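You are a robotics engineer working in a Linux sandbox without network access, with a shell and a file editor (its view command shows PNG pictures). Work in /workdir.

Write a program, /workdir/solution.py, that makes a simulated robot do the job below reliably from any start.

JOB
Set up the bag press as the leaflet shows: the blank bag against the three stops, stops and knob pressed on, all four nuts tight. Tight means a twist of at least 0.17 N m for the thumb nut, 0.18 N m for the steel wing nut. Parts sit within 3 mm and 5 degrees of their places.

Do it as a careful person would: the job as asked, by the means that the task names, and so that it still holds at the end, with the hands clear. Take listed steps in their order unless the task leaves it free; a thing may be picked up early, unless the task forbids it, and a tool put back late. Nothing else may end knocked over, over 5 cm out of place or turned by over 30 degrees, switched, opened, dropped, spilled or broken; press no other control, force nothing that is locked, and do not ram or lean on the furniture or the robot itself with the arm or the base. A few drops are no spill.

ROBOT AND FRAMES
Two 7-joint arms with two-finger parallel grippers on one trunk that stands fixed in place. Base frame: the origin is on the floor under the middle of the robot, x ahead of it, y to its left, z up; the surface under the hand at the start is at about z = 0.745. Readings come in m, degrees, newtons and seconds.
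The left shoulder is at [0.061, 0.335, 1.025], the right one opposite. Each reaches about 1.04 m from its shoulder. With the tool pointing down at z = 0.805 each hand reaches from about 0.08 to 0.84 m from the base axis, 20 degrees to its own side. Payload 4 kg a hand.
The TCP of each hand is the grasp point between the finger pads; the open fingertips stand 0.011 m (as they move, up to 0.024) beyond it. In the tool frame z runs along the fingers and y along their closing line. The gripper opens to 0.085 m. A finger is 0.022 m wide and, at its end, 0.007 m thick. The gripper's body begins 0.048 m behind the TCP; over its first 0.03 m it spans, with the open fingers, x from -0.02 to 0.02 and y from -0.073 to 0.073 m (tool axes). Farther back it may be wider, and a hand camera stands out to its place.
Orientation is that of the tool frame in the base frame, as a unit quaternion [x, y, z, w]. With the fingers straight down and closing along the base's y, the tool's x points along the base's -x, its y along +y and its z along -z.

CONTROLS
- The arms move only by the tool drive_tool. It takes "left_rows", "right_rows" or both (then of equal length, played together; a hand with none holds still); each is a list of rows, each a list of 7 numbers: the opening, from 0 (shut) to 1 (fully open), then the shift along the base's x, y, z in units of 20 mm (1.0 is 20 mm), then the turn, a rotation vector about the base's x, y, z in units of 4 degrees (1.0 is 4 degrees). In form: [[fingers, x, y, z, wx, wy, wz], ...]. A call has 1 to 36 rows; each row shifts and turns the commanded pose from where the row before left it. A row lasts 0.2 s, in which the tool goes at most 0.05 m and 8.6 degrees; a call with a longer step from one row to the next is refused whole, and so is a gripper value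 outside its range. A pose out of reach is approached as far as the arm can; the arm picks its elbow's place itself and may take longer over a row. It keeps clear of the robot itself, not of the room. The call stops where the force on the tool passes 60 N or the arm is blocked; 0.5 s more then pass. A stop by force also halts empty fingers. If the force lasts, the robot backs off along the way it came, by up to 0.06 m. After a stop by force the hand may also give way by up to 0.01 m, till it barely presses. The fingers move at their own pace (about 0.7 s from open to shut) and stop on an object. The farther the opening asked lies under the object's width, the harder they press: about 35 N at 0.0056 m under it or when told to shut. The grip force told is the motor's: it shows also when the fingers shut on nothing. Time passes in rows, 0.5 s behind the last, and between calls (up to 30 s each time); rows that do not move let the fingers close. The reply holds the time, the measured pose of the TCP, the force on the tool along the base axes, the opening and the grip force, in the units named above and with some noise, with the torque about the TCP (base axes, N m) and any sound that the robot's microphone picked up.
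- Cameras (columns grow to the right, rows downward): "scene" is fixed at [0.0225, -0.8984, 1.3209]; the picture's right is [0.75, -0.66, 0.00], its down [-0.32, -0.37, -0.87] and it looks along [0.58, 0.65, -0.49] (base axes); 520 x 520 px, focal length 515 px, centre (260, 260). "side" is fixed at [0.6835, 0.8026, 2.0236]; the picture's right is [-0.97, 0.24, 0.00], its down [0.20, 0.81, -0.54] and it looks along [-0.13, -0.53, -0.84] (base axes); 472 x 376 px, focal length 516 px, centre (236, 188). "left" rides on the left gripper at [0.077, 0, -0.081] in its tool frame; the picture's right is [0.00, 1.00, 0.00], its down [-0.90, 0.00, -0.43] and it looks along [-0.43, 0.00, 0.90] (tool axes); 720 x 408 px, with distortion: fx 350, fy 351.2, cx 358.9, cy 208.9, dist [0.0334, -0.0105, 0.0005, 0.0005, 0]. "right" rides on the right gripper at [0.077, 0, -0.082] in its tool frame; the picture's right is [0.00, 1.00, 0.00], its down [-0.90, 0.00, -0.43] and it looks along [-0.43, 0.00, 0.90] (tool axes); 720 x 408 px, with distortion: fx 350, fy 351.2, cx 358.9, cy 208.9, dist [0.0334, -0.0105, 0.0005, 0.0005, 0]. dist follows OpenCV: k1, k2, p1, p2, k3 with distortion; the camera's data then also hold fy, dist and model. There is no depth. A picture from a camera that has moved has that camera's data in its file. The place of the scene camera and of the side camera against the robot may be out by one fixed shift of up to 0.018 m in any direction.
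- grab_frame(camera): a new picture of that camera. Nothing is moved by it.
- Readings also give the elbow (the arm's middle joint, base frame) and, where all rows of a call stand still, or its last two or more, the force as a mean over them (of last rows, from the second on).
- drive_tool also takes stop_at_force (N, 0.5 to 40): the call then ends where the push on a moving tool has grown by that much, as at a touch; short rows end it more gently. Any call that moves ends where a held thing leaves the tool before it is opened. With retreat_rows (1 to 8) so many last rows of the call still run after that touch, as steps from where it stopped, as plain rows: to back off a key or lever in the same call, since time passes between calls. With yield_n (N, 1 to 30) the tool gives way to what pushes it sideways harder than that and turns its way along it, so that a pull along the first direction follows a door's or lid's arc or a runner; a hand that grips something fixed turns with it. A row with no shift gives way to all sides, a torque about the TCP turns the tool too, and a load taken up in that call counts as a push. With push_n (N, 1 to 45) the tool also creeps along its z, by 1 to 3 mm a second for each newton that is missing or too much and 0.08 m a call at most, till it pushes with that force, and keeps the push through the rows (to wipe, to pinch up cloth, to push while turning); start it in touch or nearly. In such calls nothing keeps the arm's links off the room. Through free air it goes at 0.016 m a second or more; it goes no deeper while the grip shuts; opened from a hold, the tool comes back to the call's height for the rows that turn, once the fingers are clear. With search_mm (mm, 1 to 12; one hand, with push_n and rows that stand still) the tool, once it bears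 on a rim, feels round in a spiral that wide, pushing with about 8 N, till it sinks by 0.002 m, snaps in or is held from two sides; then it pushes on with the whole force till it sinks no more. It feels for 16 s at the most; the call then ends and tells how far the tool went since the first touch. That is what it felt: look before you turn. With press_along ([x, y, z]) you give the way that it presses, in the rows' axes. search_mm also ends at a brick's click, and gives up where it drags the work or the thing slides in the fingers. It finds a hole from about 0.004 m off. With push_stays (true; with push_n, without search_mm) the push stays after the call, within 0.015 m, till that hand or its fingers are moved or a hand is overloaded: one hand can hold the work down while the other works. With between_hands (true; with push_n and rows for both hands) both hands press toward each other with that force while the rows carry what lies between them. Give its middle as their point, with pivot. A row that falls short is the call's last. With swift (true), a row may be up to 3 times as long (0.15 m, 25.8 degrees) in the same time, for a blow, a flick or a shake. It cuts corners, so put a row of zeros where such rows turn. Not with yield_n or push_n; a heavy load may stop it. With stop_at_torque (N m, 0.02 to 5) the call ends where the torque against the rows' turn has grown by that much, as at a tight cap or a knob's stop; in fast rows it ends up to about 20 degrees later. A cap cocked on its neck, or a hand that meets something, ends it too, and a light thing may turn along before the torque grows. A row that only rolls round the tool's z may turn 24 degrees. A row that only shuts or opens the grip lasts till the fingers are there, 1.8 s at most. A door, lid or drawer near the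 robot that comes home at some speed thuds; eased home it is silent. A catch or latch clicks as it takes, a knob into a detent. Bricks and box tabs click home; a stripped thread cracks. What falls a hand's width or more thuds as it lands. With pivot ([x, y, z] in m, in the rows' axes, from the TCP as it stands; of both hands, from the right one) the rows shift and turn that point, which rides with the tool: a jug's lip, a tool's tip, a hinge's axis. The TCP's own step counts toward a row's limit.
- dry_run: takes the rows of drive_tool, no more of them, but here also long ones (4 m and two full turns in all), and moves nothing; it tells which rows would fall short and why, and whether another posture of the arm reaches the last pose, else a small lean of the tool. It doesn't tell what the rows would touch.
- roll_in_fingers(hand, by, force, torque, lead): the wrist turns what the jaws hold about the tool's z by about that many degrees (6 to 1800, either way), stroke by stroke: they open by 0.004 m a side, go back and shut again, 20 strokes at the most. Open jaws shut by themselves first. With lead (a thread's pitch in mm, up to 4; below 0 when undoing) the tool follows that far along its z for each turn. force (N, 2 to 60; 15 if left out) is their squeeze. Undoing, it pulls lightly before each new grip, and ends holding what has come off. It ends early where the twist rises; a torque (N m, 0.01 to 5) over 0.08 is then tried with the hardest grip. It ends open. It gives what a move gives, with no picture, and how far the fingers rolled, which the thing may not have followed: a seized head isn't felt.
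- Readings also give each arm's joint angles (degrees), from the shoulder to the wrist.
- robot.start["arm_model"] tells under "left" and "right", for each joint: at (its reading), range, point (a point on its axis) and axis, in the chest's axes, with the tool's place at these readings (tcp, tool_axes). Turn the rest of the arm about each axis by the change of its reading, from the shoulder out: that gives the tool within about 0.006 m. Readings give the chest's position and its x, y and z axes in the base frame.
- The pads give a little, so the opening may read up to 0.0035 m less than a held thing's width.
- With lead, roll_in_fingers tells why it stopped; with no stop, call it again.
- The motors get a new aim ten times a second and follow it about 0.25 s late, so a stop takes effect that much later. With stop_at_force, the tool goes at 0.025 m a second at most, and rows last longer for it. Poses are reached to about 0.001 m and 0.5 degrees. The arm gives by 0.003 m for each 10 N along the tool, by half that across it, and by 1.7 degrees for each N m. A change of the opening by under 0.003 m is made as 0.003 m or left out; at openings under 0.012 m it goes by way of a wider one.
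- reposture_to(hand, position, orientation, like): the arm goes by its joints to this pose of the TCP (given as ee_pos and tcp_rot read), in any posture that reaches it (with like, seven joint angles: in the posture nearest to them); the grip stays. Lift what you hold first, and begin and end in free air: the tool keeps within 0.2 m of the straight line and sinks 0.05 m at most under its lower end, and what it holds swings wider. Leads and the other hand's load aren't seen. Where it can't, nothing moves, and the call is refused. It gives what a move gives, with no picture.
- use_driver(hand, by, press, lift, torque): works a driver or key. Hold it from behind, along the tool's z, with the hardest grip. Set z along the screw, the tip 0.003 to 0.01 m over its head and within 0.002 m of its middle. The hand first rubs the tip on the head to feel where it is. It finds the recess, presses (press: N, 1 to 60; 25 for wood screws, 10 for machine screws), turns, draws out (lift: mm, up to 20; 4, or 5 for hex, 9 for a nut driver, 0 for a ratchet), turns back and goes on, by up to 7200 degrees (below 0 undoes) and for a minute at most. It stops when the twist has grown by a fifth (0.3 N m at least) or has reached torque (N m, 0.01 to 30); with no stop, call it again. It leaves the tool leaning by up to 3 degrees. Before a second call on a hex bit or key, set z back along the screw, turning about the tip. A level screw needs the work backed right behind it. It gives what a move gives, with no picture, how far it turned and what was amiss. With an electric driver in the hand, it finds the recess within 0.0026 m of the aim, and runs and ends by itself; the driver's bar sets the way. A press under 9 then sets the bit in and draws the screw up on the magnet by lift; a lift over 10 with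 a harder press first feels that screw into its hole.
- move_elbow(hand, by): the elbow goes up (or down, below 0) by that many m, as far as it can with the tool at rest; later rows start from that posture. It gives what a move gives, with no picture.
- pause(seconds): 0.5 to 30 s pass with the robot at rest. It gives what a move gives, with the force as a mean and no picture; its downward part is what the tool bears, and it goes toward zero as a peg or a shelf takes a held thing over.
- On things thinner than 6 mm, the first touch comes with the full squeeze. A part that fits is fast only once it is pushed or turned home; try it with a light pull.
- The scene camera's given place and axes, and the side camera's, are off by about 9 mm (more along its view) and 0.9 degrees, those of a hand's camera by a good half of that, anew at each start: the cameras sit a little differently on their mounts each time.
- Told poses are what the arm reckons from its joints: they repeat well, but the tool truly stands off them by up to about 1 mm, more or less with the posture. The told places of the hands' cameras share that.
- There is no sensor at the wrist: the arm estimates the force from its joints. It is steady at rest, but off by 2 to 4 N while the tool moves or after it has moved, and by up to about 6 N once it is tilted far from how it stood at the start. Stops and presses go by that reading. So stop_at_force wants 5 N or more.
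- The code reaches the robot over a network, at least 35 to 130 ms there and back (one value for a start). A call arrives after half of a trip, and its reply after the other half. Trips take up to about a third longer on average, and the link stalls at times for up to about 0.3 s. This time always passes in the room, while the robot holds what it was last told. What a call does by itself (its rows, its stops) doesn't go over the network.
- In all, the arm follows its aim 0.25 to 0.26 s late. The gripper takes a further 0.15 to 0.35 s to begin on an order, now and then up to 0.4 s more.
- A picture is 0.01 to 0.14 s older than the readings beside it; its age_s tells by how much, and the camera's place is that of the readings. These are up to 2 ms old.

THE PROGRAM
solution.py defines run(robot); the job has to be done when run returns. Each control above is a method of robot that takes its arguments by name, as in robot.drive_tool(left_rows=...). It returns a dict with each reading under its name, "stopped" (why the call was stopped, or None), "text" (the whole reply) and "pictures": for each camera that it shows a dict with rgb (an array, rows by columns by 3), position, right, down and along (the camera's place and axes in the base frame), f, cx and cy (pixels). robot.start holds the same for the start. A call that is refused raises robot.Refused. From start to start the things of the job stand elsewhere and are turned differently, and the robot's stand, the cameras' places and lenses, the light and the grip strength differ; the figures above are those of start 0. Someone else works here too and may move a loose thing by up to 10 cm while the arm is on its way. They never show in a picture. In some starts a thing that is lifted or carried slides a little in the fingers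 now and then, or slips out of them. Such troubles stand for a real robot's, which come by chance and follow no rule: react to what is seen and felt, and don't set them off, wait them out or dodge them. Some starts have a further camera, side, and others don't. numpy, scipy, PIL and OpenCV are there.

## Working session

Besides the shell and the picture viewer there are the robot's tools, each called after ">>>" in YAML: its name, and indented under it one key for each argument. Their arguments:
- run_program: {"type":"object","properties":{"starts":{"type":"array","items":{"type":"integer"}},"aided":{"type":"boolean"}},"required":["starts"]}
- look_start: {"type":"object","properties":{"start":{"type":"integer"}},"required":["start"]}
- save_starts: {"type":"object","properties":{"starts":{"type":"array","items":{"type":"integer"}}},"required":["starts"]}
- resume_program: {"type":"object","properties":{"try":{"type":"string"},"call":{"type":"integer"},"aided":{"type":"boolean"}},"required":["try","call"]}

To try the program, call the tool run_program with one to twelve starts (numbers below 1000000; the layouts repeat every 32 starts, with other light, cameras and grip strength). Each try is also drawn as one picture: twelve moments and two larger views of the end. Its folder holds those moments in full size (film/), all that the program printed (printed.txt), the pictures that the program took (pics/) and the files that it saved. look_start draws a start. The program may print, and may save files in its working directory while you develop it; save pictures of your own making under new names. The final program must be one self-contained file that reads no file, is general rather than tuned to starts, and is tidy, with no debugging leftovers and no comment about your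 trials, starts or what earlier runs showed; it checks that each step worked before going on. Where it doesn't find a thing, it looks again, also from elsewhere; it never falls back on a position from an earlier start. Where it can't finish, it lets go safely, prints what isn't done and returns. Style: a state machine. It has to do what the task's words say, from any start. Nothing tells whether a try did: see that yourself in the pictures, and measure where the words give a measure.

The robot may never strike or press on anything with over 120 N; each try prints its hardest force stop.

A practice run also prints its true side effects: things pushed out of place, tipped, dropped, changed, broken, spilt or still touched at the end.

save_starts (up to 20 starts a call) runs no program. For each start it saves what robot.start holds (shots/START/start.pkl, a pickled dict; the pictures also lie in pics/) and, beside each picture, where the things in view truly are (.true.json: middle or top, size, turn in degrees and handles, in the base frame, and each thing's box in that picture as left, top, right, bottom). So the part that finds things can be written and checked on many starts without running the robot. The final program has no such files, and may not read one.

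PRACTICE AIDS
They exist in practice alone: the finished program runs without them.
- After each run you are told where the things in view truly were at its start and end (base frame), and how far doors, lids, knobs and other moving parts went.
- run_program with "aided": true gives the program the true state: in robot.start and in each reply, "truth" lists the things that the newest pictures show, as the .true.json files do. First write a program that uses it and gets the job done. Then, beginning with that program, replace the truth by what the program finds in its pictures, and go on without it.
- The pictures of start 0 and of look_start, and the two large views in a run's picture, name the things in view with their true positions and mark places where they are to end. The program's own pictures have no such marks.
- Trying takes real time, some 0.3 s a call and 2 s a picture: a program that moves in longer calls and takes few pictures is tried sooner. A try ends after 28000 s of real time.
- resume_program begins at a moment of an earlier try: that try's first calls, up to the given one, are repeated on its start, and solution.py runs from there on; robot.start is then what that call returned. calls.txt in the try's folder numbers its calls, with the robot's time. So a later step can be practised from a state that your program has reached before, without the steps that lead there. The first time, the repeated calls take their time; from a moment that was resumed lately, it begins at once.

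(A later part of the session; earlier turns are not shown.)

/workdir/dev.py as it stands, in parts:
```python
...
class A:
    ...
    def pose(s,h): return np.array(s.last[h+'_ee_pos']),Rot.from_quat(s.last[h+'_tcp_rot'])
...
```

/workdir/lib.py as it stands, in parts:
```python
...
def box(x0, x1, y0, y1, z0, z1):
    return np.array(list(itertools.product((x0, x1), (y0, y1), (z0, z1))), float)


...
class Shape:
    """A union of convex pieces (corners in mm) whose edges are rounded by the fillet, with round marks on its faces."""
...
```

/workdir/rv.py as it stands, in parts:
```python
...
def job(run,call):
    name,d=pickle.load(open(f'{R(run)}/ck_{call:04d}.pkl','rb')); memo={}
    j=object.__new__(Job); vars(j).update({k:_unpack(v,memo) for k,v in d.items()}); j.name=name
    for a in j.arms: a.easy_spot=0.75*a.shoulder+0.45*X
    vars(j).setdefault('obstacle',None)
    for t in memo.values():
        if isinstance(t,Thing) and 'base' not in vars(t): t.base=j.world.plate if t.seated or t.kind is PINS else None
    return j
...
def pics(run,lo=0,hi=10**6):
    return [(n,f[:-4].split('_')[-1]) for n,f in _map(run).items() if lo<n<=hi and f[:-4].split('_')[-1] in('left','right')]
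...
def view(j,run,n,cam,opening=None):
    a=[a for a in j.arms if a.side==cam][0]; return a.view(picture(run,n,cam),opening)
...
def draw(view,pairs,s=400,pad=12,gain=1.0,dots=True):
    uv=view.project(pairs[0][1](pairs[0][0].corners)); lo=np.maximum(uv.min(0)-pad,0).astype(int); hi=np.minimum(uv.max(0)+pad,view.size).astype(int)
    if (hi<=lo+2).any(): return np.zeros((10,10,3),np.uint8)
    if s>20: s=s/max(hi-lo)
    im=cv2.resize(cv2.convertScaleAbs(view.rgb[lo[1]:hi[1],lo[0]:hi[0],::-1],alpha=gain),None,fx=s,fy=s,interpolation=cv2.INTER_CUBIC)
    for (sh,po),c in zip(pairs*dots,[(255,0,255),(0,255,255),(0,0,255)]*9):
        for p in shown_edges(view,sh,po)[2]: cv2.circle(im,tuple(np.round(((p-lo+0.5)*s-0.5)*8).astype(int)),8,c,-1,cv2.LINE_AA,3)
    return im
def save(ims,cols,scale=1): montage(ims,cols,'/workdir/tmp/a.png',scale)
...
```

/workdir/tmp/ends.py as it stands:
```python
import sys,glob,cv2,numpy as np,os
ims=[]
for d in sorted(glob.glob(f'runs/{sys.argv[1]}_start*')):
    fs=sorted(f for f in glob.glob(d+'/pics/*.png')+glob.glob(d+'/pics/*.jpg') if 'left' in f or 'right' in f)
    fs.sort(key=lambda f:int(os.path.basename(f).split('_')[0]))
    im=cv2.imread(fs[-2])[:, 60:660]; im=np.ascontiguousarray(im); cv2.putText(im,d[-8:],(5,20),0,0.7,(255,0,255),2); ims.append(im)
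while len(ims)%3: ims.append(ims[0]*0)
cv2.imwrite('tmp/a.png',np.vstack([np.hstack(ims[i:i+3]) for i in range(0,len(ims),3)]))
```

>>> run_program:
  starts: [379,380,381,382,383,384,400]

```text
start 379: the program ran to its end; ended at 1867 s after 908 calls; force stops 0; side effects: none; picture: runs/061_start379/film.png
truly, at the start (base frame, m): screen rest middle [0.542, -0.533, 0.765], turned 18.0 degrees; screen rest middle [0.509, -0.307, 0.765], turned -14.0 degrees; hinge block middle [0.492, -0.471, 0.764], turned 5.0 degrees; hinge block middle [0.587, -0.28, 0.764], turned 175.0 degrees; hinge bar middle [0.538, 0.232, 0.776], turned -90.0 degrees; hinge keeper middle [0.459, -0.547, 0.758], turned 59.0 degrees; hinge keeper middle [0.66, -0.419, 0.758], turned -139.0 degrees; flat paper bag middle [0.604, 0.24, 0.815], turned -90.0 degrees; small printing screen middle [0.395, 0.232, 0.768], turned -90.0 degrees; clamp jaw middle [0.429, -0.432, 0.759], turned -90.0 degrees; clamp jaw middle [0.429, -0.494, 0.759], turned -90.0 degrees; small squeegee middle [0.597, -0.39, 0.789], turned -90.0 degrees; register stop middle [0.31, -0.295, 0.763], turned -90.0 degrees; register stop middle [0.264, -0.369, 0.763], turned -143.0 degrees; register stop middle [0.28, -0.418, 0.763], turned -175.0 degrees; thumb nut middle [0.401, -0.283, 0.762], turned 161.0 degrees
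truly, at the end (base frame, m): screen rest middle [0.35, -0.163, 0.783], turned -90.0 degrees; screen rest middle [0.35, 0.003, 0.783], turned -90.0 degrees; hinge block middle [0.565, -0.199, 0.782], turned -90.0 degrees; hinge block middle [0.565, 0.038, 0.782], turned -90.0 degrees; hinge bar middle [0.539, -0.08, 0.794], turned -90.0 degrees; hinge keeper middle [0.565, -0.199, 0.797], turned -90.0 degrees; hinge keeper middle [0.565, 0.037, 0.797], turned -89.0 degrees; flat paper bag middle [0.444, -0.099, 0.773], turned -90.0 degrees; small printing screen middle [0.445, -0.081, 0.789], turned -90.0 degrees; clamp jaw middle [0.543, -0.026, 0.795], turned -91.0 degrees; clamp jaw middle [0.542, -0.136, 0.795], turned -91.0 degrees; small squeegee middle [0.308, -0.079, 0.807], turned 89.0 degrees; register stop middle [0.447, 0.055, 0.781], turned 52.0 degrees; register stop middle [0.377, 0.042, 0.781], turned -110.0 degrees; register stop middle [0.377, -0.202, 0.781], turned 134.0 degrees; thumb nut middle [0.568, 0.037, 0.811], turned -33.0 degrees
bag: it does not lie flat on the plate
The bag press is set up.
left 0 t 1867 real 3044 calls 908

start 380: the program ran to its end; ended at 1676 s after 875 calls; force stops 0; side effects: none; picture: runs/061_start380/film.png
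truly, at the start (base frame, m): screen rest middle [0.57, -0.24, 0.765], turned -139.0 degrees; screen rest middle [0.634, -0.334, 0.765], turned 178.0 degrees; hinge block middle [0.71, -0.219, 0.764], turned -55.0 degrees; hinge block middle [0.698, -0.324, 0.764], turned 15.0 degrees; hinge bar middle [0.688, 0.282, 0.776], turned -90.0 degrees; hinge keeper middle [0.673, -0.432, 0.758], turned 78.0 degrees; hinge keeper middle [0.807, -0.308, 0.758], turned -86.0 degrees; flat paper bag middle [0.754, 0.29, 0.815], turned -90.0 degrees; small printing screen middle [0.545, 0.268, 0.768], turned 176.0 degrees; clamp jaw middle [0.579, -0.382, 0.759], turned -90.0 degrees; clamp jaw middle [0.579, -0.444, 0.759], turned -90.0 degrees; small squeegee middle [0.73, -0.471, 0.787], turned -86.0 degrees; register stop middle [0.448, -0.271, 0.763], turned -45.0 degrees; register stop middle [0.422, -0.335, 0.763], turned -97.0 degrees; register stop middle [0.42, -0.387, 0.763], turned -115.0 degrees; thumb nut middle [0.517, -0.245, 0.762], turned -90.0 degrees
truly, at the end (base frame, m): screen rest middle [0.501, 0.054, 0.783], turned -90.0 degrees; screen rest middle [0.501, -0.112, 0.783], turned -90.0 degrees; hinge block middle [0.715, 0.089, 0.782], turned -92.0 degrees; hinge block middle [0.715, -0.147, 0.782], turned -90.0 degrees; hinge bar middle [0.689, -0.029, 0.794], turned -90.0 degrees; hinge keeper middle [0.716, -0.147, 0.797], turned -90.0 degrees; hinge keeper middle [0.715, 0.088, 0.797], turned -90.0 degrees; flat paper bag middle [0.595, -0.048, 0.773], turned -90.0 degrees; small printing screen middle [0.596, -0.028, 0.789], turned -90.0 degrees; clamp jaw middle [0.694, 0.027, 0.795], turned -90.0 degrees; clamp jaw middle [0.693, -0.083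, 0.795], turned -90.0 degrees; small squeegee middle [0.459, -0.028, 0.807], turned 90.0 degrees; register stop middle [0.598, 0.106, 0.781], turned 10.0 degrees; register stop middle [0.528, 0.093, 0.781], turned -48.0 degrees; register stop middle [0.528, -0.151, 0.781], turned -62.0 degrees; thumb nut middle [0.719, 0.089, 0.81], turned 12.0 degrees
The bag press is set up.
left 0 t 1676 real 2535 calls 875

start 381: the program ran to its end; ended at 1655 s after 883 calls; force stops 0; side effects: none; picture: runs/061_start381/film.png
truly, at the start (base frame, m): screen rest middle [0.441, -0.493, 0.765], turned 73.0 degrees; screen rest middle [0.665, -0.206, 0.765], turned -92.0 degrees; hinge block middle [0.596, -0.487, 0.764], turned -132.0 degrees; hinge block middle [0.585, -0.274, 0.764], turned 19.0 degrees; hinge bar middle [0.638, 0.282, 0.776], turned -90.0 degrees; hinge keeper middle [0.597, -0.361, 0.758], turned -179.0 degrees; hinge keeper middle [0.674, -0.477, 0.758], turned 180.0 degrees; flat paper bag middle [0.704, 0.29, 0.815], turned -90.0 degrees; small printing screen middle [0.477, 0.342, 0.768], turned 15.0 degrees; clamp jaw middle [0.529, -0.382, 0.759], turned -90.0 degrees; clamp jaw middle [0.529, -0.444, 0.759], turned -90.0 degrees; small squeegee middle [0.783, -0.387, 0.787], turned -113.0 degrees; register stop middle [0.374, -0.235, 0.763], turned 170.0 degrees; register stop middle [0.375, -0.296, 0.763], turned 122.0 degrees; register stop middle [0.383, -0.364, 0.763], turned -152.0 degrees; thumb nut middle [0.467, -0.245, 0.762], turned -90.0 degrees
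truly, at the end (base frame, m): screen rest middle [0.45, -0.113, 0.783], turned -90.0 degrees; screen rest middle [0.45, 0.053, 0.783], turned -90.0 degrees; hinge block middle [0.664, -0.149, 0.782], turned -90.0 degrees; hinge block middle [0.665, 0.088, 0.782], turned -93.0 degrees; hinge bar middle [0.639, -0.029, 0.794], turned -90.0 degrees; hinge keeper middle [0.665, 0.088, 0.797], turned -91.0 degrees; hinge keeper middle [0.664, -0.148, 0.797], turned -90.0 degrees; flat paper bag middle [0.544, -0.049, 0.773], turned -90.0 degrees; small printing screen middle [0.546, -0.028, 0.789], turned -90.0 degrees; clamp jaw middle [0.642, 0.025, 0.795], turned -90.0 degrees; clamp jaw middle [0.642, -0.084, 0.795], turned -90.0 degrees; small squeegee middle [0.407, -0.028, 0.807], turned -90.0 degrees; register stop middle [0.547, 0.105, 0.781], turned 87.0 degrees; register stop middle [0.478, 0.092, 0.781], turned -138.0 degrees; register stop middle [0.477, -0.152, 0.781], turned -164.0 degrees; thumb nut middle [0.668, 0.088, 0.81], turned -133.0 degrees
hinge bar: it does not go down
The bag press is set up.
left 0 t 1655 real 2521 calls 883

start 382: the program ran to its end; ended at 1644 s after 872 calls; force stops 0; side effects: none; picture: runs/061_start382/film.png
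truly, at the start (base frame, m): screen rest middle [0.483, -0.561, 0.762], turned 95.0 degrees; screen rest middle [0.425, -0.376, 0.765], turned 4.0 degrees; hinge block middle [0.51, -0.295, 0.764], turned -90.0 degrees; hinge block middle [0.666, -0.432, 0.764], turned 7.0 degrees; hinge bar middle [0.538, 0.232, 0.776], turned -90.0 degrees; hinge keeper middle [0.54, -0.351, 0.758], turned -7.0 degrees; hinge keeper middle [0.572, -0.504, 0.758], turned -38.0 degrees; flat paper bag middle [0.604, 0.24, 0.815], turned -90.0 degrees; small printing screen middle [0.374, 0.217, 0.768], turned -151.0 degrees; clamp jaw middle [0.429, -0.432, 0.759], turned -90.0 degrees; clamp jaw middle [0.429, -0.494, 0.759], turned -90.0 degrees; small squeegee middle [0.597, -0.39, 0.789], turned -90.0 degrees; register stop middle [0.272, -0.324, 0.763], turned -168.0 degrees; register stop middle [0.31, -0.357, 0.763], turned -90.0 degrees; register stop middle [0.277, -0.379, 0.763], turned -62.0 degrees; thumb nut middle [0.367, -0.295, 0.762], turned -90.0 degrees
truly, at the end (base frame, m): screen rest middle [0.35, -0.163, 0.783], turned -90.0 degrees; screen rest middle [0.35, 0.003, 0.783], turned -90.0 degrees; hinge block middle [0.564, 0.038, 0.782], turned -90.0 degrees; hinge block middle [0.565, -0.198, 0.782], turned -90.0 degrees; hinge bar middle [0.539, -0.08, 0.794], turned -90.0 degrees; hinge keeper middle [0.564, 0.038, 0.797], turned -90.0 degrees; hinge keeper middle [0.564, -0.199, 0.797], turned -90.0 degrees; flat paper bag middle [0.444, -0.099, 0.773], turned -90.0 degrees; small printing screen middle [0.445, -0.081, 0.789], turned -90.0 degrees; clamp jaw middle [0.543, -0.025, 0.795], turned -90.0 degrees; clamp jaw middle [0.543, -0.135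, 0.795], turned -90.0 degrees; small squeegee middle [0.308, -0.081, 0.807], turned 90.0 degrees; register stop middle [0.447, 0.055, 0.781], turned 9.0 degrees; register stop middle [0.377, 0.042, 0.781], turned -49.0 degrees; register stop middle [0.377, -0.202, 0.781], turned -39.0 degrees; thumb nut middle [0.568, 0.038, 0.81], turned 61.0 degrees
The bag press is set up.
left 0 t 1644 real 2472 calls 872

start 383: the program ran to its end; ended at 1859 s after 935 calls; force stops 0; side effects: none; picture: runs/061_start383/film.png
truly, at the start (base frame, m): screen rest middle [0.312, -0.103, 0.765], turned 104.0 degrees; screen rest middle [0.695, -0.357, 0.765], turned -149.0 degrees; hinge block middle [0.518, -0.258, 0.764], turned 175.0 degrees; hinge block middle [0.549, -0.374, 0.764], turned 151.0 degrees; hinge bar middle [0.595, 0.274, 0.776], turned -86.0 degrees; hinge keeper middle [0.541, -0.466, 0.758], turned -161.0 degrees; hinge keeper middle [0.661, -0.465, 0.758], turned 115.0 degrees; flat paper bag middle [0.654, 0.29, 0.815], turned -90.0 degrees; small printing screen middle [0.433, 0.322, 0.768], turned -1.0 degrees; clamp jaw middle [0.479, -0.382, 0.759], turned -90.0 degrees; clamp jaw middle [0.479, -0.444, 0.759], turned -90.0 degrees; small squeegee middle [0.405, -0.545, 0.754], turned -168.0 degrees; register stop middle [0.312, -0.263, 0.763], turned -78.0 degrees; register stop middle [0.339, -0.299, 0.763], turned -179.0 degrees; register stop middle [0.344, -0.385, 0.763], turned 82.0 degrees; thumb nut middle [0.417, -0.245, 0.762], turned -90.0 degrees
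truly, at the end (base frame, m): screen rest middle [0.401, 0.054, 0.783], turned -90.0 degrees; screen rest middle [0.401, -0.112, 0.783], turned -90.0 degrees; hinge block middle [0.616, 0.089, 0.782], turned -93.0 degrees; hinge block middle [0.615, -0.149, 0.782], turned -88.0 degrees; hinge bar middle [0.589, -0.03, 0.794], turned -90.0 degrees; hinge keeper middle [0.617, 0.088, 0.797], turned -90.0 degrees; hinge keeper middle [0.615, -0.148, 0.797], turned -91.0 degrees; flat paper bag middle [0.495, -0.048, 0.773], turned -90.0 degrees; small printing screen middle [0.496, -0.029, 0.789], turned -90.0 degrees; clamp jaw middle [0.593, 0.025, 0.795], turned -90.0 degrees; clamp jaw middle [0.593, -0.085, 0.795], turned -90.0 degrees; small squeegee middle [0.36, -0.029, 0.807], turned -90.0 degrees; register stop middle [0.498, 0.105, 0.781], turned 66.0 degrees; register stop middle [0.429, 0.092, 0.781], turned -47.0 degrees; register stop middle [0.428, -0.152, 0.781], turned 169.0 degrees; thumb nut middle [0.619, 0.088, 0.81], turned -56.0 degrees
screen: it does not go down
squeegee: the arm found no way
The bag press is set up.
left 0 t 1859 real 3061 calls 935

start 384: the program ran to its end; ended at 1818 s after 927 calls; force stops 0; side effects: none; picture: runs/061_start384/film.png
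truly, at the start (base frame, m): screen rest middle [0.611, -0.254, 0.765], turned 60.0 degrees; screen rest middle [0.49, -0.466, 0.765], turned -176.0 degrees; hinge block middle [0.827, -0.33, 0.764], turned 106.0 degrees; hinge block middle [0.693, -0.301, 0.764], turned 83.0 degrees; hinge bar middle [0.688, 0.282, 0.776], turned -90.0 degrees; hinge keeper middle [0.814, -0.412, 0.758], turned 20.0 degrees; hinge keeper middle [0.66, -0.431, 0.758], turned -90.0 degrees; flat paper bag middle [0.754, 0.29, 0.815], turned -90.0 degrees; small printing screen middle [0.523, 0.371, 0.768], turned 98.0 degrees; clamp jaw middle [0.579, -0.382, 0.759], turned -90.0 degrees; clamp jaw middle [0.579, -0.444, 0.759], turned -90.0 degrees; small squeegee middle [0.729, -0.536, 0.759], turned -147.0 degrees; register stop middle [0.417, -0.273, 0.763], turned -64.0 degrees; register stop middle [0.42, -0.334, 0.763], turned 60.0 degrees; register stop middle [0.5, -0.412, 0.763], turned -141.0 degrees; thumb nut middle [0.517, -0.245, 0.762], turned -90.0 degrees
truly, at the end (base frame, m): screen rest middle [0.5, 0.054, 0.783], turned -90.0 degrees; screen rest middle [0.5, -0.112, 0.783], turned -90.0 degrees; hinge block middle [0.714, -0.147, 0.782], turned -90.0 degrees; hinge block middle [0.715, 0.089, 0.782], turned -93.0 degrees; hinge bar middle [0.689, -0.03, 0.794], turned -90.0 degrees; hinge keeper middle [0.715, -0.147, 0.797], turned -90.0 degrees; hinge keeper middle [0.715, 0.088, 0.797], turned -90.0 degrees; flat paper bag middle [0.594, -0.049, 0.773], turned -90.0 degrees; small printing screen middle [0.595, -0.028, 0.789], turned -90.0 degrees; clamp jaw middle [0.693, 0.026, 0.795], turned -90.0 degrees; clamp jaw middle [0.692, -0.084, 0.795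], turned -90.0 degrees; small squeegee middle [0.458, -0.029, 0.807], turned 90.0 degrees; register stop middle [0.597, 0.105, 0.781], turned -122.0 degrees; register stop middle [0.528, 0.092, 0.781], turned -23.0 degrees; register stop middle [0.527, -0.152, 0.781], turned -57.0 degrees; thumb nut middle [0.718, 0.088, 0.81], turned -137.0 degrees
squeegee: the arm found no way
The bag press is set up.
left 0 t 1818 real 2600 calls 927

start 400: the program ran to its end; ended at 2635 s after 1265 calls; force stops 0; side effects: none; picture: runs/061_start400/film.png
truly, at the start (base frame, m): screen rest middle [0.71, -0.352, 0.765], turned 91.0 degrees; screen rest middle [0.79, -0.398, 0.765], turned 140.0 degrees; hinge block middle [0.696, -0.192, 0.764], turned -23.0 degrees; hinge block middle [0.64, -0.275, 0.764], turned 138.0 degrees; hinge bar middle [0.738, 0.332, 0.776], turned -90.0 degrees; hinge keeper middle [0.867, -0.355, 0.758], turned 147.0 degrees; hinge keeper middle [0.897, -0.274, 0.758], turned 93.0 degrees; flat paper bag middle [0.804, 0.34, 0.815], turned -90.0 degrees; small printing screen middle [0.578, 0.357, 0.768], turned -68.0 degrees; clamp jaw middle [0.629, -0.332, 0.759], turned -90.0 degrees; clamp jaw middle [0.629, -0.394, 0.759], turned -90.0 degrees; small squeegee middle [0.775, -0.228, 0.787], turned -127.0 degrees; register stop middle [0.51, -0.195, 0.763], turned -90.0 degrees; register stop middle [0.507, -0.236, 0.763], turned 95.0 degrees; register stop middle [0.51, -0.293, 0.763], turned 121.0 degrees; thumb nut middle [0.567, -0.21, 0.762], turned 24.0 degrees
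truly, at the end (base frame, m): screen rest middle [0.551, 0.104, 0.783], turned -90.0 degrees; screen rest middle [0.551, -0.063, 0.783], turned -90.0 degrees; hinge block middle [0.766, 0.14, 0.782], turned -91.0 degrees; hinge block middle [0.766, -0.097, 0.782], turned -90.0 degrees; hinge bar middle [0.74, 0.021, 0.794], turned -90.0 degrees; hinge keeper middle [0.765, 0.14, 0.797], turned -91.0 degrees; hinge keeper middle [0.766, -0.097, 0.797], turned -90.0 degrees; flat paper bag middle [0.645, 0.001, 0.773], turned -90.0 degrees; small printing screen middle [0.647, 0.021, 0.789], turned -90.0 degrees; clamp jaw middle [0.744, 0.077, 0.795], turned -90.0 degrees; clamp jaw middle [0.744, -0.033, 0.795], turned -90.0 degrees; small squeegee middle [0.508, 0.019, 0.807], turned 90.0 degrees; register stop middle [0.647, 0.156, 0.781], turned -99.0 degrees; register stop middle [0.578, 0.143, 0.781], turned 76.0 degrees; register stop middle [0.579, -0.101, 0.781], turned 36.0 degrees; thumb nut middle [0.768, 0.139, 0.81], turned 58.0 degrees
keeper: the fingers met something on their way down
keeper: the fingers met something on their way down
keeper: the fingers met something on their way down
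keeper: the fingers met something on their way down
keeper: the fingers met something on their way down
squeegee: the arm found no way
squeegee: the arm found no way
The bag press is set up.
left 0 t 2634 real 3689 calls 1265
```

```bash
cd /workdir; ./py tmp/ends.py 061; for s in 379 380 381 382 383 384 400; do echo -n "$s snaps $(grep -c 'heard: snap' runs/061_start$s/log.txt) other: $(grep HEARD runs/061_start$s/log.txt | grep -v snap | tr '\n' ' ') twists: "; grep -E "twist" runs/061_start$s/log.txt | awk '$2>0.15 {printf "%s ", $2} END {print ""}'; done; awk '/^choose keeper/{f=1} /^choose thumb nut/{f=0} f' runs/061_start400/log.txt | cut -c1-200 | head -90
```

```text
379 snaps 4 other:  twists: 0.56 0.7 0.44 0.88 
380 snaps 4 other:  twists: 0.58 0.59 0.44 0.53 
381 snaps 4 other:  twists: 0.48 0.74 0.61 0.78 
382 snaps 4 other:  twists: 0.16 0.46 0.76 0.2 0.28 0.3 
383 snaps 4 other:  twists: 0.52 0.78 0.71 0.83 
384 snaps 4 other:  twists: 0.86 1.14 0.57 0.54 
400 snaps 4 other:  twists: 0.51 1.15 0.52 0.81 
choose keeper #250 t498 v44 left
inspect keeper #250 t498 v44 left
   move_elbow 0.013
   inspect keeper ([0.237 0.682 0.907] [0.895 -0.274 0.754] 93.3 0 1.275)
plan keeper #256 t511 v45 right
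   transfer right ROUGH 5.7 w 43.2 pick [0.882 -0.281 0.777] 45.0 [31.8 -31.8 0] put [0.646 -0.238 0.777] 45.0 [31.8 -31.8 0]
grasp keeper #256 t511 v45 right
   go failed False None [0.066 0.012 -0.008] [-12.2 61.9 -17.2 55.5 -8.2 44.1 73.4]
   reposture_to None
   move_elbow 0.018
   pregrasp [0.051 -0.464 0] [0 -0 -0.076] (117.4 137.7) 0.834
   gripped 0.024 0.043 [-1.308 -1 0.848]
carry keeper #265 t533 v46 right
   move_elbow 0.073
set_down keeper #268 t542 v46 right
   move_elbow 0.034
   set down [-0.696 -0.218 1.702] stopped in row 5 (right hand): the force on the tool changed by as much as was asked; the commanded pose now lies on the row's line, as far along as the tool got
choose keeper #273 t550 v46 right
inspect keeper #273 t550 v46 right
   go failed False None [-0.003 0.007 0.029] [-15.8 45.8 -11.1 108.5 85.7 -27.4 -37.3]
   reposture_to None
   inspect keeper ([6.4 12.6 -1.649] [0.665 -0.22 0.754] 134.9 0 1.356)
plan keeper #279 t574 v47 right
   transfer right STAGE 1.2 w 24.0 pick [0.66 -0.225 0.782] 44.9 [0 0 -0] put [0.626 0.01 0.8] 90.0 [-0 0 0]
grasp keeper #279 t574 v47 right
   pregrasp [0.162 0.868 -0] [0 -0 -0.038] (142.9 165.5) 0.848
   TROUBLE the fingers met something on their way down
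recover keeper #283 t581 v48 right
choose keeper #285 t583 v48 right
inspect keeper #285 t583 v48 right
   inspect keeper ([0.416 0.087 0.065] [0.866 -0.358 0.754] 147.0 0 1.23)
plan keeper #289 t590 v49 right
   transfer right STAGE 4.8 w 56.0 pick [0.862 -0.352 0.777] -33.0 [-10.9 -16.8 0] put [0.626 0.012 0.795] 90.0 [20.0 -0 0]
grasp keeper #289 t590 v49 right
   pregrasp [0.223 -0.028 0.001] [-0 -0 -0.151] (160.0 186.9) 0.843
   gripped 0.056 0.056 [0.316 0.087 -0.736]
carry keeper #295 t600 v50 right
   move_elbow 0.023
   held ([-1.049 -0.01 -0.001] [-0 -0.013 0]) ([0.009 -0.001 -1.261] [0 0.958 -0.001]) (0.665 0.721)
set_down keeper #298 t607 v51 right
   set down [-0.389 -0.394 -0.255] None
choose keeper #302 t612 v51 right
inspect keeper #302 t612 v51 right
   inspect keeper ([-0.532 -1.639 0.269] [0.628 0.017 0.772] -90.3 0 1.328)
plan keeper #307 t622 v52 left
   transfer left final 2.3 w 24.0 pick [0.631 0.017 0.8] -0.296 [-0.052 -10.0 0] put [0.771 0.138 0.821] 0.046 [0.008 -10.0 0]
grasp keeper #307 t622 v52 left
   pregrasp [0.486 -0.08 0] [0 -0 -0.343] (124.7 165.5) 0.74
   gripped 0.024 0.024 [-0.044 0.025 -0.589]
carry keeper #313 t633 v53 left
   held ([-0.064 -0.007 0] [0 -0.005 -0.001]) ([-0.51 -0.005 0.588] [0.002 -0.731 -0.007]) (0.737 0.74)
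   base [-0.481 -0.765 0] 0.989
seat keeper #315 t635 v55 left
   seat [1.136 -0.201 19.1] [-0.144 -0.093 0.288] [0.5 -0.5 0.1] stopped in row 8 (left hand): the force on the too
   TEXT (the left tool went since the first touch: [-0.0005, 0.0013, -0.002])
   seat [-0.264 2.1 -0.211] [-0.675 0.021 -0.219] [-0.3 -1.8 3.2] 
   MISS [0.297 2.9 -2.7] [0.334 0.581 0.141] [-0.1 -0.9 -0.5] 
fasten keeper #322 t661 v55 left
check keeper #322 t661 v55 left
   MISS [-0.375 2.7 -2.7] [0.313 0.244 0.373] [-0.1 0.3 -0.8] 
   in place [-0.727 -0.106 0.343] [0.54 0.389 -0.561] 0.721 0.875
choose keeper #326 t664 v56 left
inspect keeper #326 t664 v56 left
   move_elbow 0.018
   inspect keeper ([-1.341 0.127 0] [0.664 -0.22 0.754] 134.9 0 1.312)
plan keeper #332 t676 v57 right
   transfer right final 3.0 w 24.0 pick [0.662 -0.222 0.782] -135.1 [-7.1 7.1 0] put [0.771 -0.099 0.821] 0.046 [0.008 -10.0 0]
grasp keeper #332 t676 v57 right
   pregrasp [-0 0.014 0.001] [0 -0 0.188] (136.2 165.5) 0.808
   TROUBLE the fingers met something on their way down
recover keeper #336 t682 v58 right
choose keeper #338 t685 v58 right
inspect keeper #338 t685 v58 right
   inspect keeper ([-0.003 -0.105 0] [0.664 -0.22 0.754] 135.0 0 1.299)
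plan keeper #342 t688 v59 right
   transfer right final 3.0 w 24.0 pick [0.662 -0.222 0.782] -135.0 [-7.1 7.1 0] put [0.771 -0.099 0.821] 0.046 [0.008 -10.0 0]
grasp keeper #342 t688 v59 right
   pregrasp [0.136 0.198 0] [-0 -0 0.149] (134.5 165.5) 0.799
   TROUBLE the fingers met something on their way down
recover keeper #346 t694 v60 right
choose keeper #348 t697 v60 right
track_plate keeper #348 t697 v60 right
   plate [0.452 0.543 -0] -0 (1.126)
choose keeper #352 t700 v60 right
inspect keeper #352 t700 v60 right
   inspect keeper ([0.209 0.225 0] [0.664 -0.22 0.754] 134.7 0 1.333)
plan keeper #356 t705 v61 right
   transfer right final 3.0 w 24.0 pick [0.662 -0.222 0.782] -135.3 [-7.0 7.1 0] put [0.771 -0.099 0.821] 0.046 [0.008 -10.0 0]
grasp keeper #356 t705 v61 right
   pregrasp [-0.376 -0.31 0] [-0 0 0.281] (137.1 165.5) 0.814
```

View /workdir/tmp/a.png

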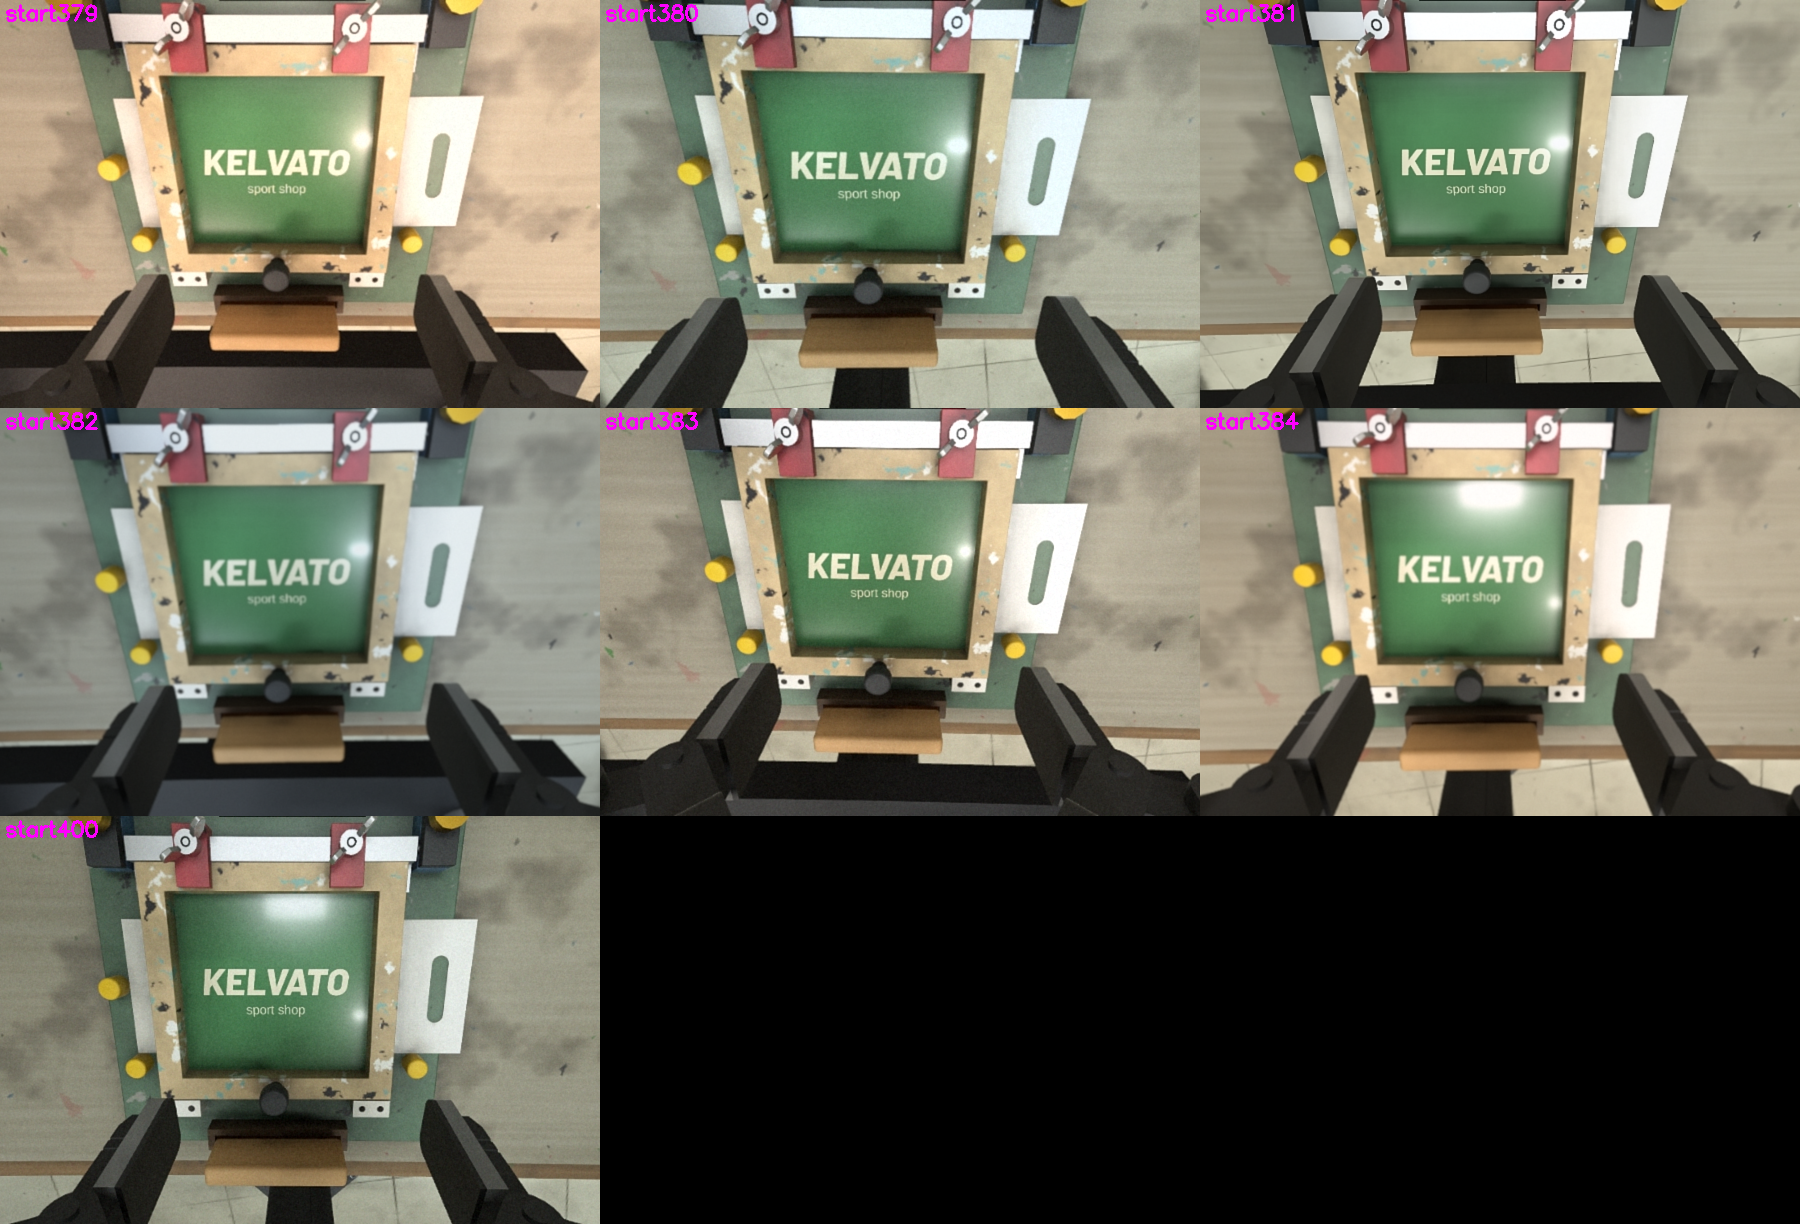

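```bash
cd /workdir && awk '/^choose keeper/{f=1} /^choose thumb nut/{f=0} f' runs/061_start400/log.txt | cut -c1-200 | sed -n 90,125p; cat > tmp/d1.py <<'EOF'
from rv import *
run='061_start400'
j=job(run,338); w=j.world
for t in w.things: print(t.kind.name,t.place*1000,round(t.pose.yaw),round(t.pose.tilt), round(t.rating,2))
ims=[]
for n,c in pics(run,338,348):
    v=view(j,run,n,c); ims.append(draw(v,[(Shape([box(-120,120,-120,120,0,1)]),j.thing.pose)]+[],s=1.2,dots=False)); print(n,c)
save(ims,2)
EOF
./py tmp/d1.py
```

```text
   pregrasp [-0.376 -0.31 0] [-0 0 0.281] (137.1 165.5) 0.814
   TROUBLE the fingers met something on their way down
recover keeper #360 t711 v62 right
choose keeper #362 t714 v62 right
inspect keeper #362 t714 v62 right
   inspect keeper ([-0.274 -0.279 0] [0.664 -0.22 0.754] 134.6 0 1.342)
plan keeper #366 t717 v63 right
   transfer right final 3.0 w 24.0 pick [0.662 -0.222 0.782] -135.4 [-7.0 7.1 0] put [0.771 -0.099 0.821] 0.046 [0.008 -10.0 0]
grasp keeper #366 t717 v63 right
   pregrasp [-0.028 0.101 0.001] [0 -0 0.29] (137.4 165.5) 0.816
   TROUBLE the fingers met something on their way down
recover keeper #370 t724 v64 right
choose keeper #372 t726 v64 right
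inspect keeper #372 t726 v64 right
   inspect keeper ([-0.036 0.187 0] [0.664 -0.22 0.754] 134.8 0 1.343)
plan keeper #376 t730 v65 right
   transfer right final 3.0 w 24.0 pick [0.662 -0.222 0.782] -135.2 [-7.0 7.1 0] put [0.771 -0.099 0.821] 0.046 [0.008 -10.0 0]
grasp keeper #376 t730 v65 right
   pregrasp [-0.128 -0.07 0.001] [-0 0 0.102] (140.8 165.5) 0.836
   gripped 0.024 0.024 [0.28 0.386 -0.429]
carry keeper #382 t739 v66 right
   held ([-0.831 -0.013 -0.001] [0 -0.012 -0.002]) ([-1.043 -0.018 0.303] [0.001 -0.549 -0.007]) (0.755 0.74)
   base [0.585 -0.165 0] 0.992
seat keeper #384 t744 v68 right
   seat [-0.597 0.127 17.5] [-0.114 0.142 -0.055] [0.9 1.1 0.8] stopped in row 8 (right hand): the force on the to
   seat [-0.997 0.427 -0.045] [-0.343 0.608 -0.075] [1.5 0.8 2.4] stopped in row 2 (right hand): it sank and bears a
fasten keeper #390 t754 v68 right
check keeper #390 t754 v68 right
   in place [-0.087 -0.55 0.87] [0.198 -0.07 0.058] 0.801 0.892
plate's pins [663.97  25.22 792.1 ] -90 0 0.0
leaflet's easel [928.45 -20.27 885.65] -90 0 0.0
bag's stand [807.59 338.24 764.5 ] -90 0 0.0
bag [804.01 338.25 814.64] -90 94 0.92
screen [577.42 355.35 767.41] -68 0 0.87
squeegee [ 775.76 -228.93  786.45] -127 2 0.93
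holder [ 797.47 -290.52  762.81] 90 0 1.18
jaw [ 629.8  -332.49  758.17] -90 12 1.31
knob [ 466.53 -396.67  766.3 ] 3 1 1.18
jaw [ 629.95 -394.51  758.48] -90 13 1.26
thumb nut [ 567.46 -209.91  760.58] 2 0 1.27
thumb nut [ 555.38 -267.47  761.06] 171 2 1.29
wing nut [ 583.74 -349.48  760.69] 98 90 1.01
wing nut [ 555.95 -461.55  757.53] 32 9 0.96
stop [647.4  153.71 781.  ] -90 0 1.14
stop [577.91 140.65 781.  ] -90 0 1.1
stop [ 578.11 -103.35  781.  ] -90 0 1.17
rest [550.94 101.63 783.  ] -90 0 1.3
rest [551.08 -64.37 783.  ] -90 0 1.3
hinge block [765.31 136.8  782.5 ] -90 0 1.31
hinge block [765.5 -99.2 782.5] -90 0 1.37
hinge bar [739.21  18.78 794.  ] -90 0 0.92
keeper [765.16 136.8  797.5 ] -90 0 1.33
keeper [ 665.58 -218.18  758.5 ] 135 0 1.31
340 right
342 right
344 right
```

View /workdir/tmp/a.png

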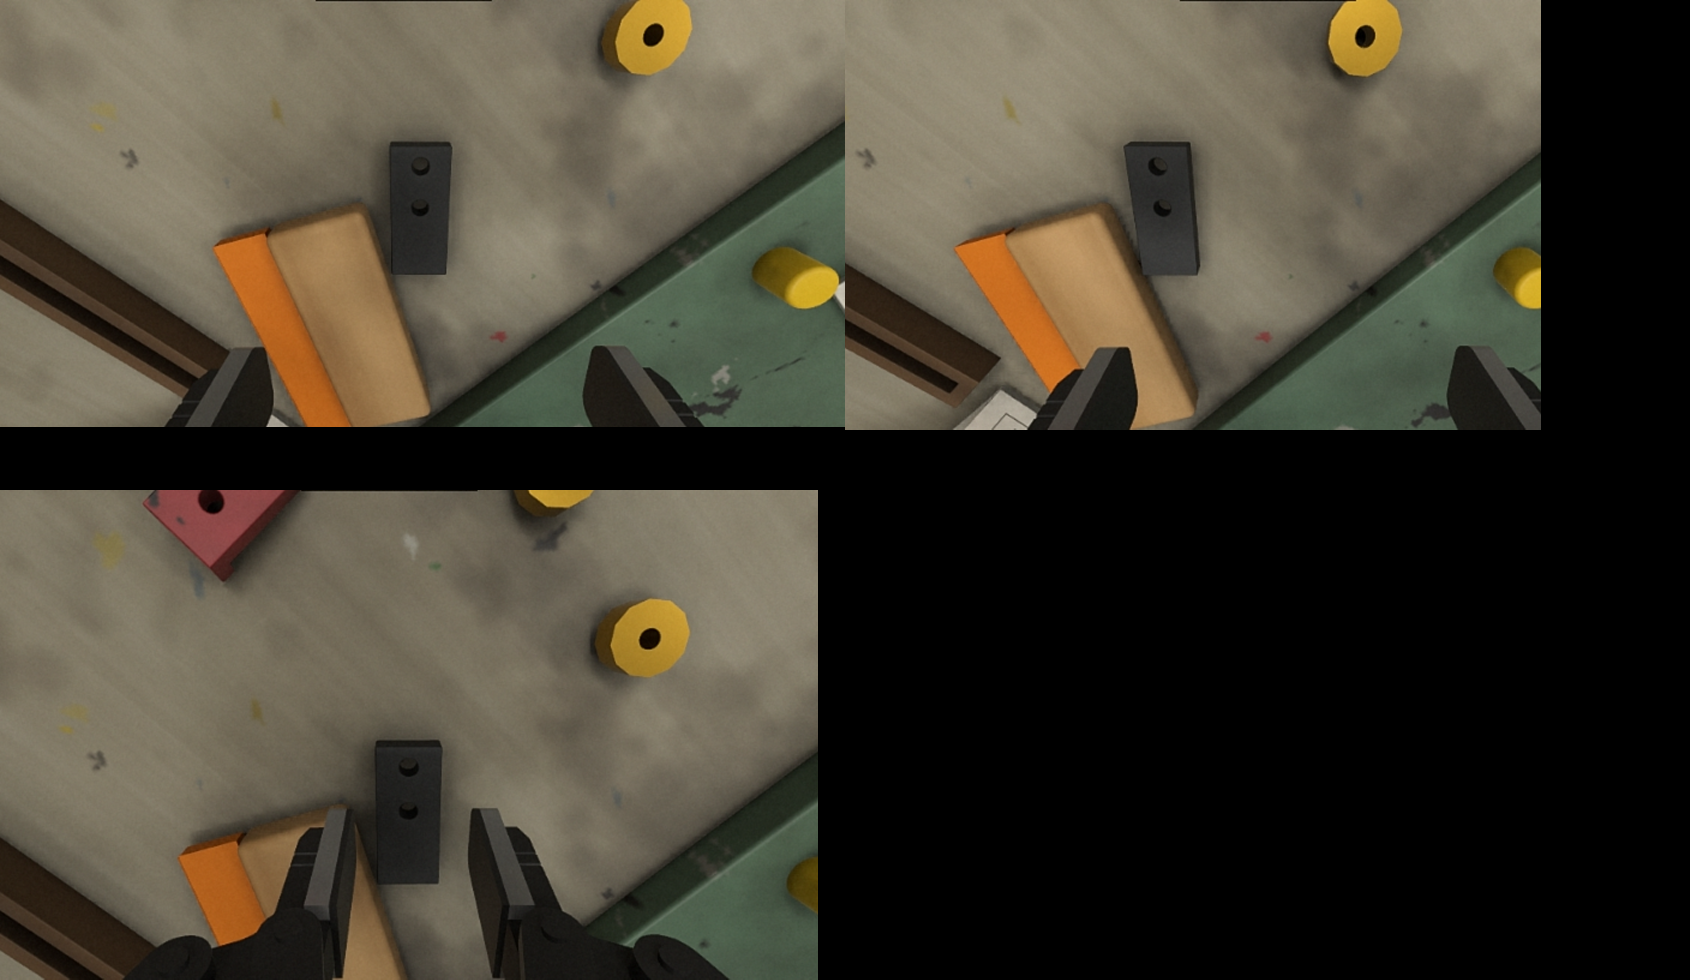

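```bash
cd /workdir && ls && wc -l src/*.py && cat tmp/conf.json && grep -n "met something" -r src | head
```

```text
__pycache__
build.py
conf.sh
dev.py
exp
harness.py
lg.py
lib.py
meas.py
mon.py
pics
py
runs
rv.py
shots
solution.py
src
start0
sv.py
tmp
tr.sh
tv.py
x.sh
   426 src/a_geom.py
   113 src/b_shapes.py
   143 src/b_things.py
   181 src/c_arm.py
   125 src/d_calib.py
   221 src/e_find.py
   372 src/f_world.py
   407 src/g_plan.py
   737 src/h_job.py
  2725 total
{"real":4800,"troubles":14}
src/h_job.py:383:            raise Trouble("the fingers met something on their way down")
src/h_job.py:562:            raise Trouble("the fingers met something on their way down")
```

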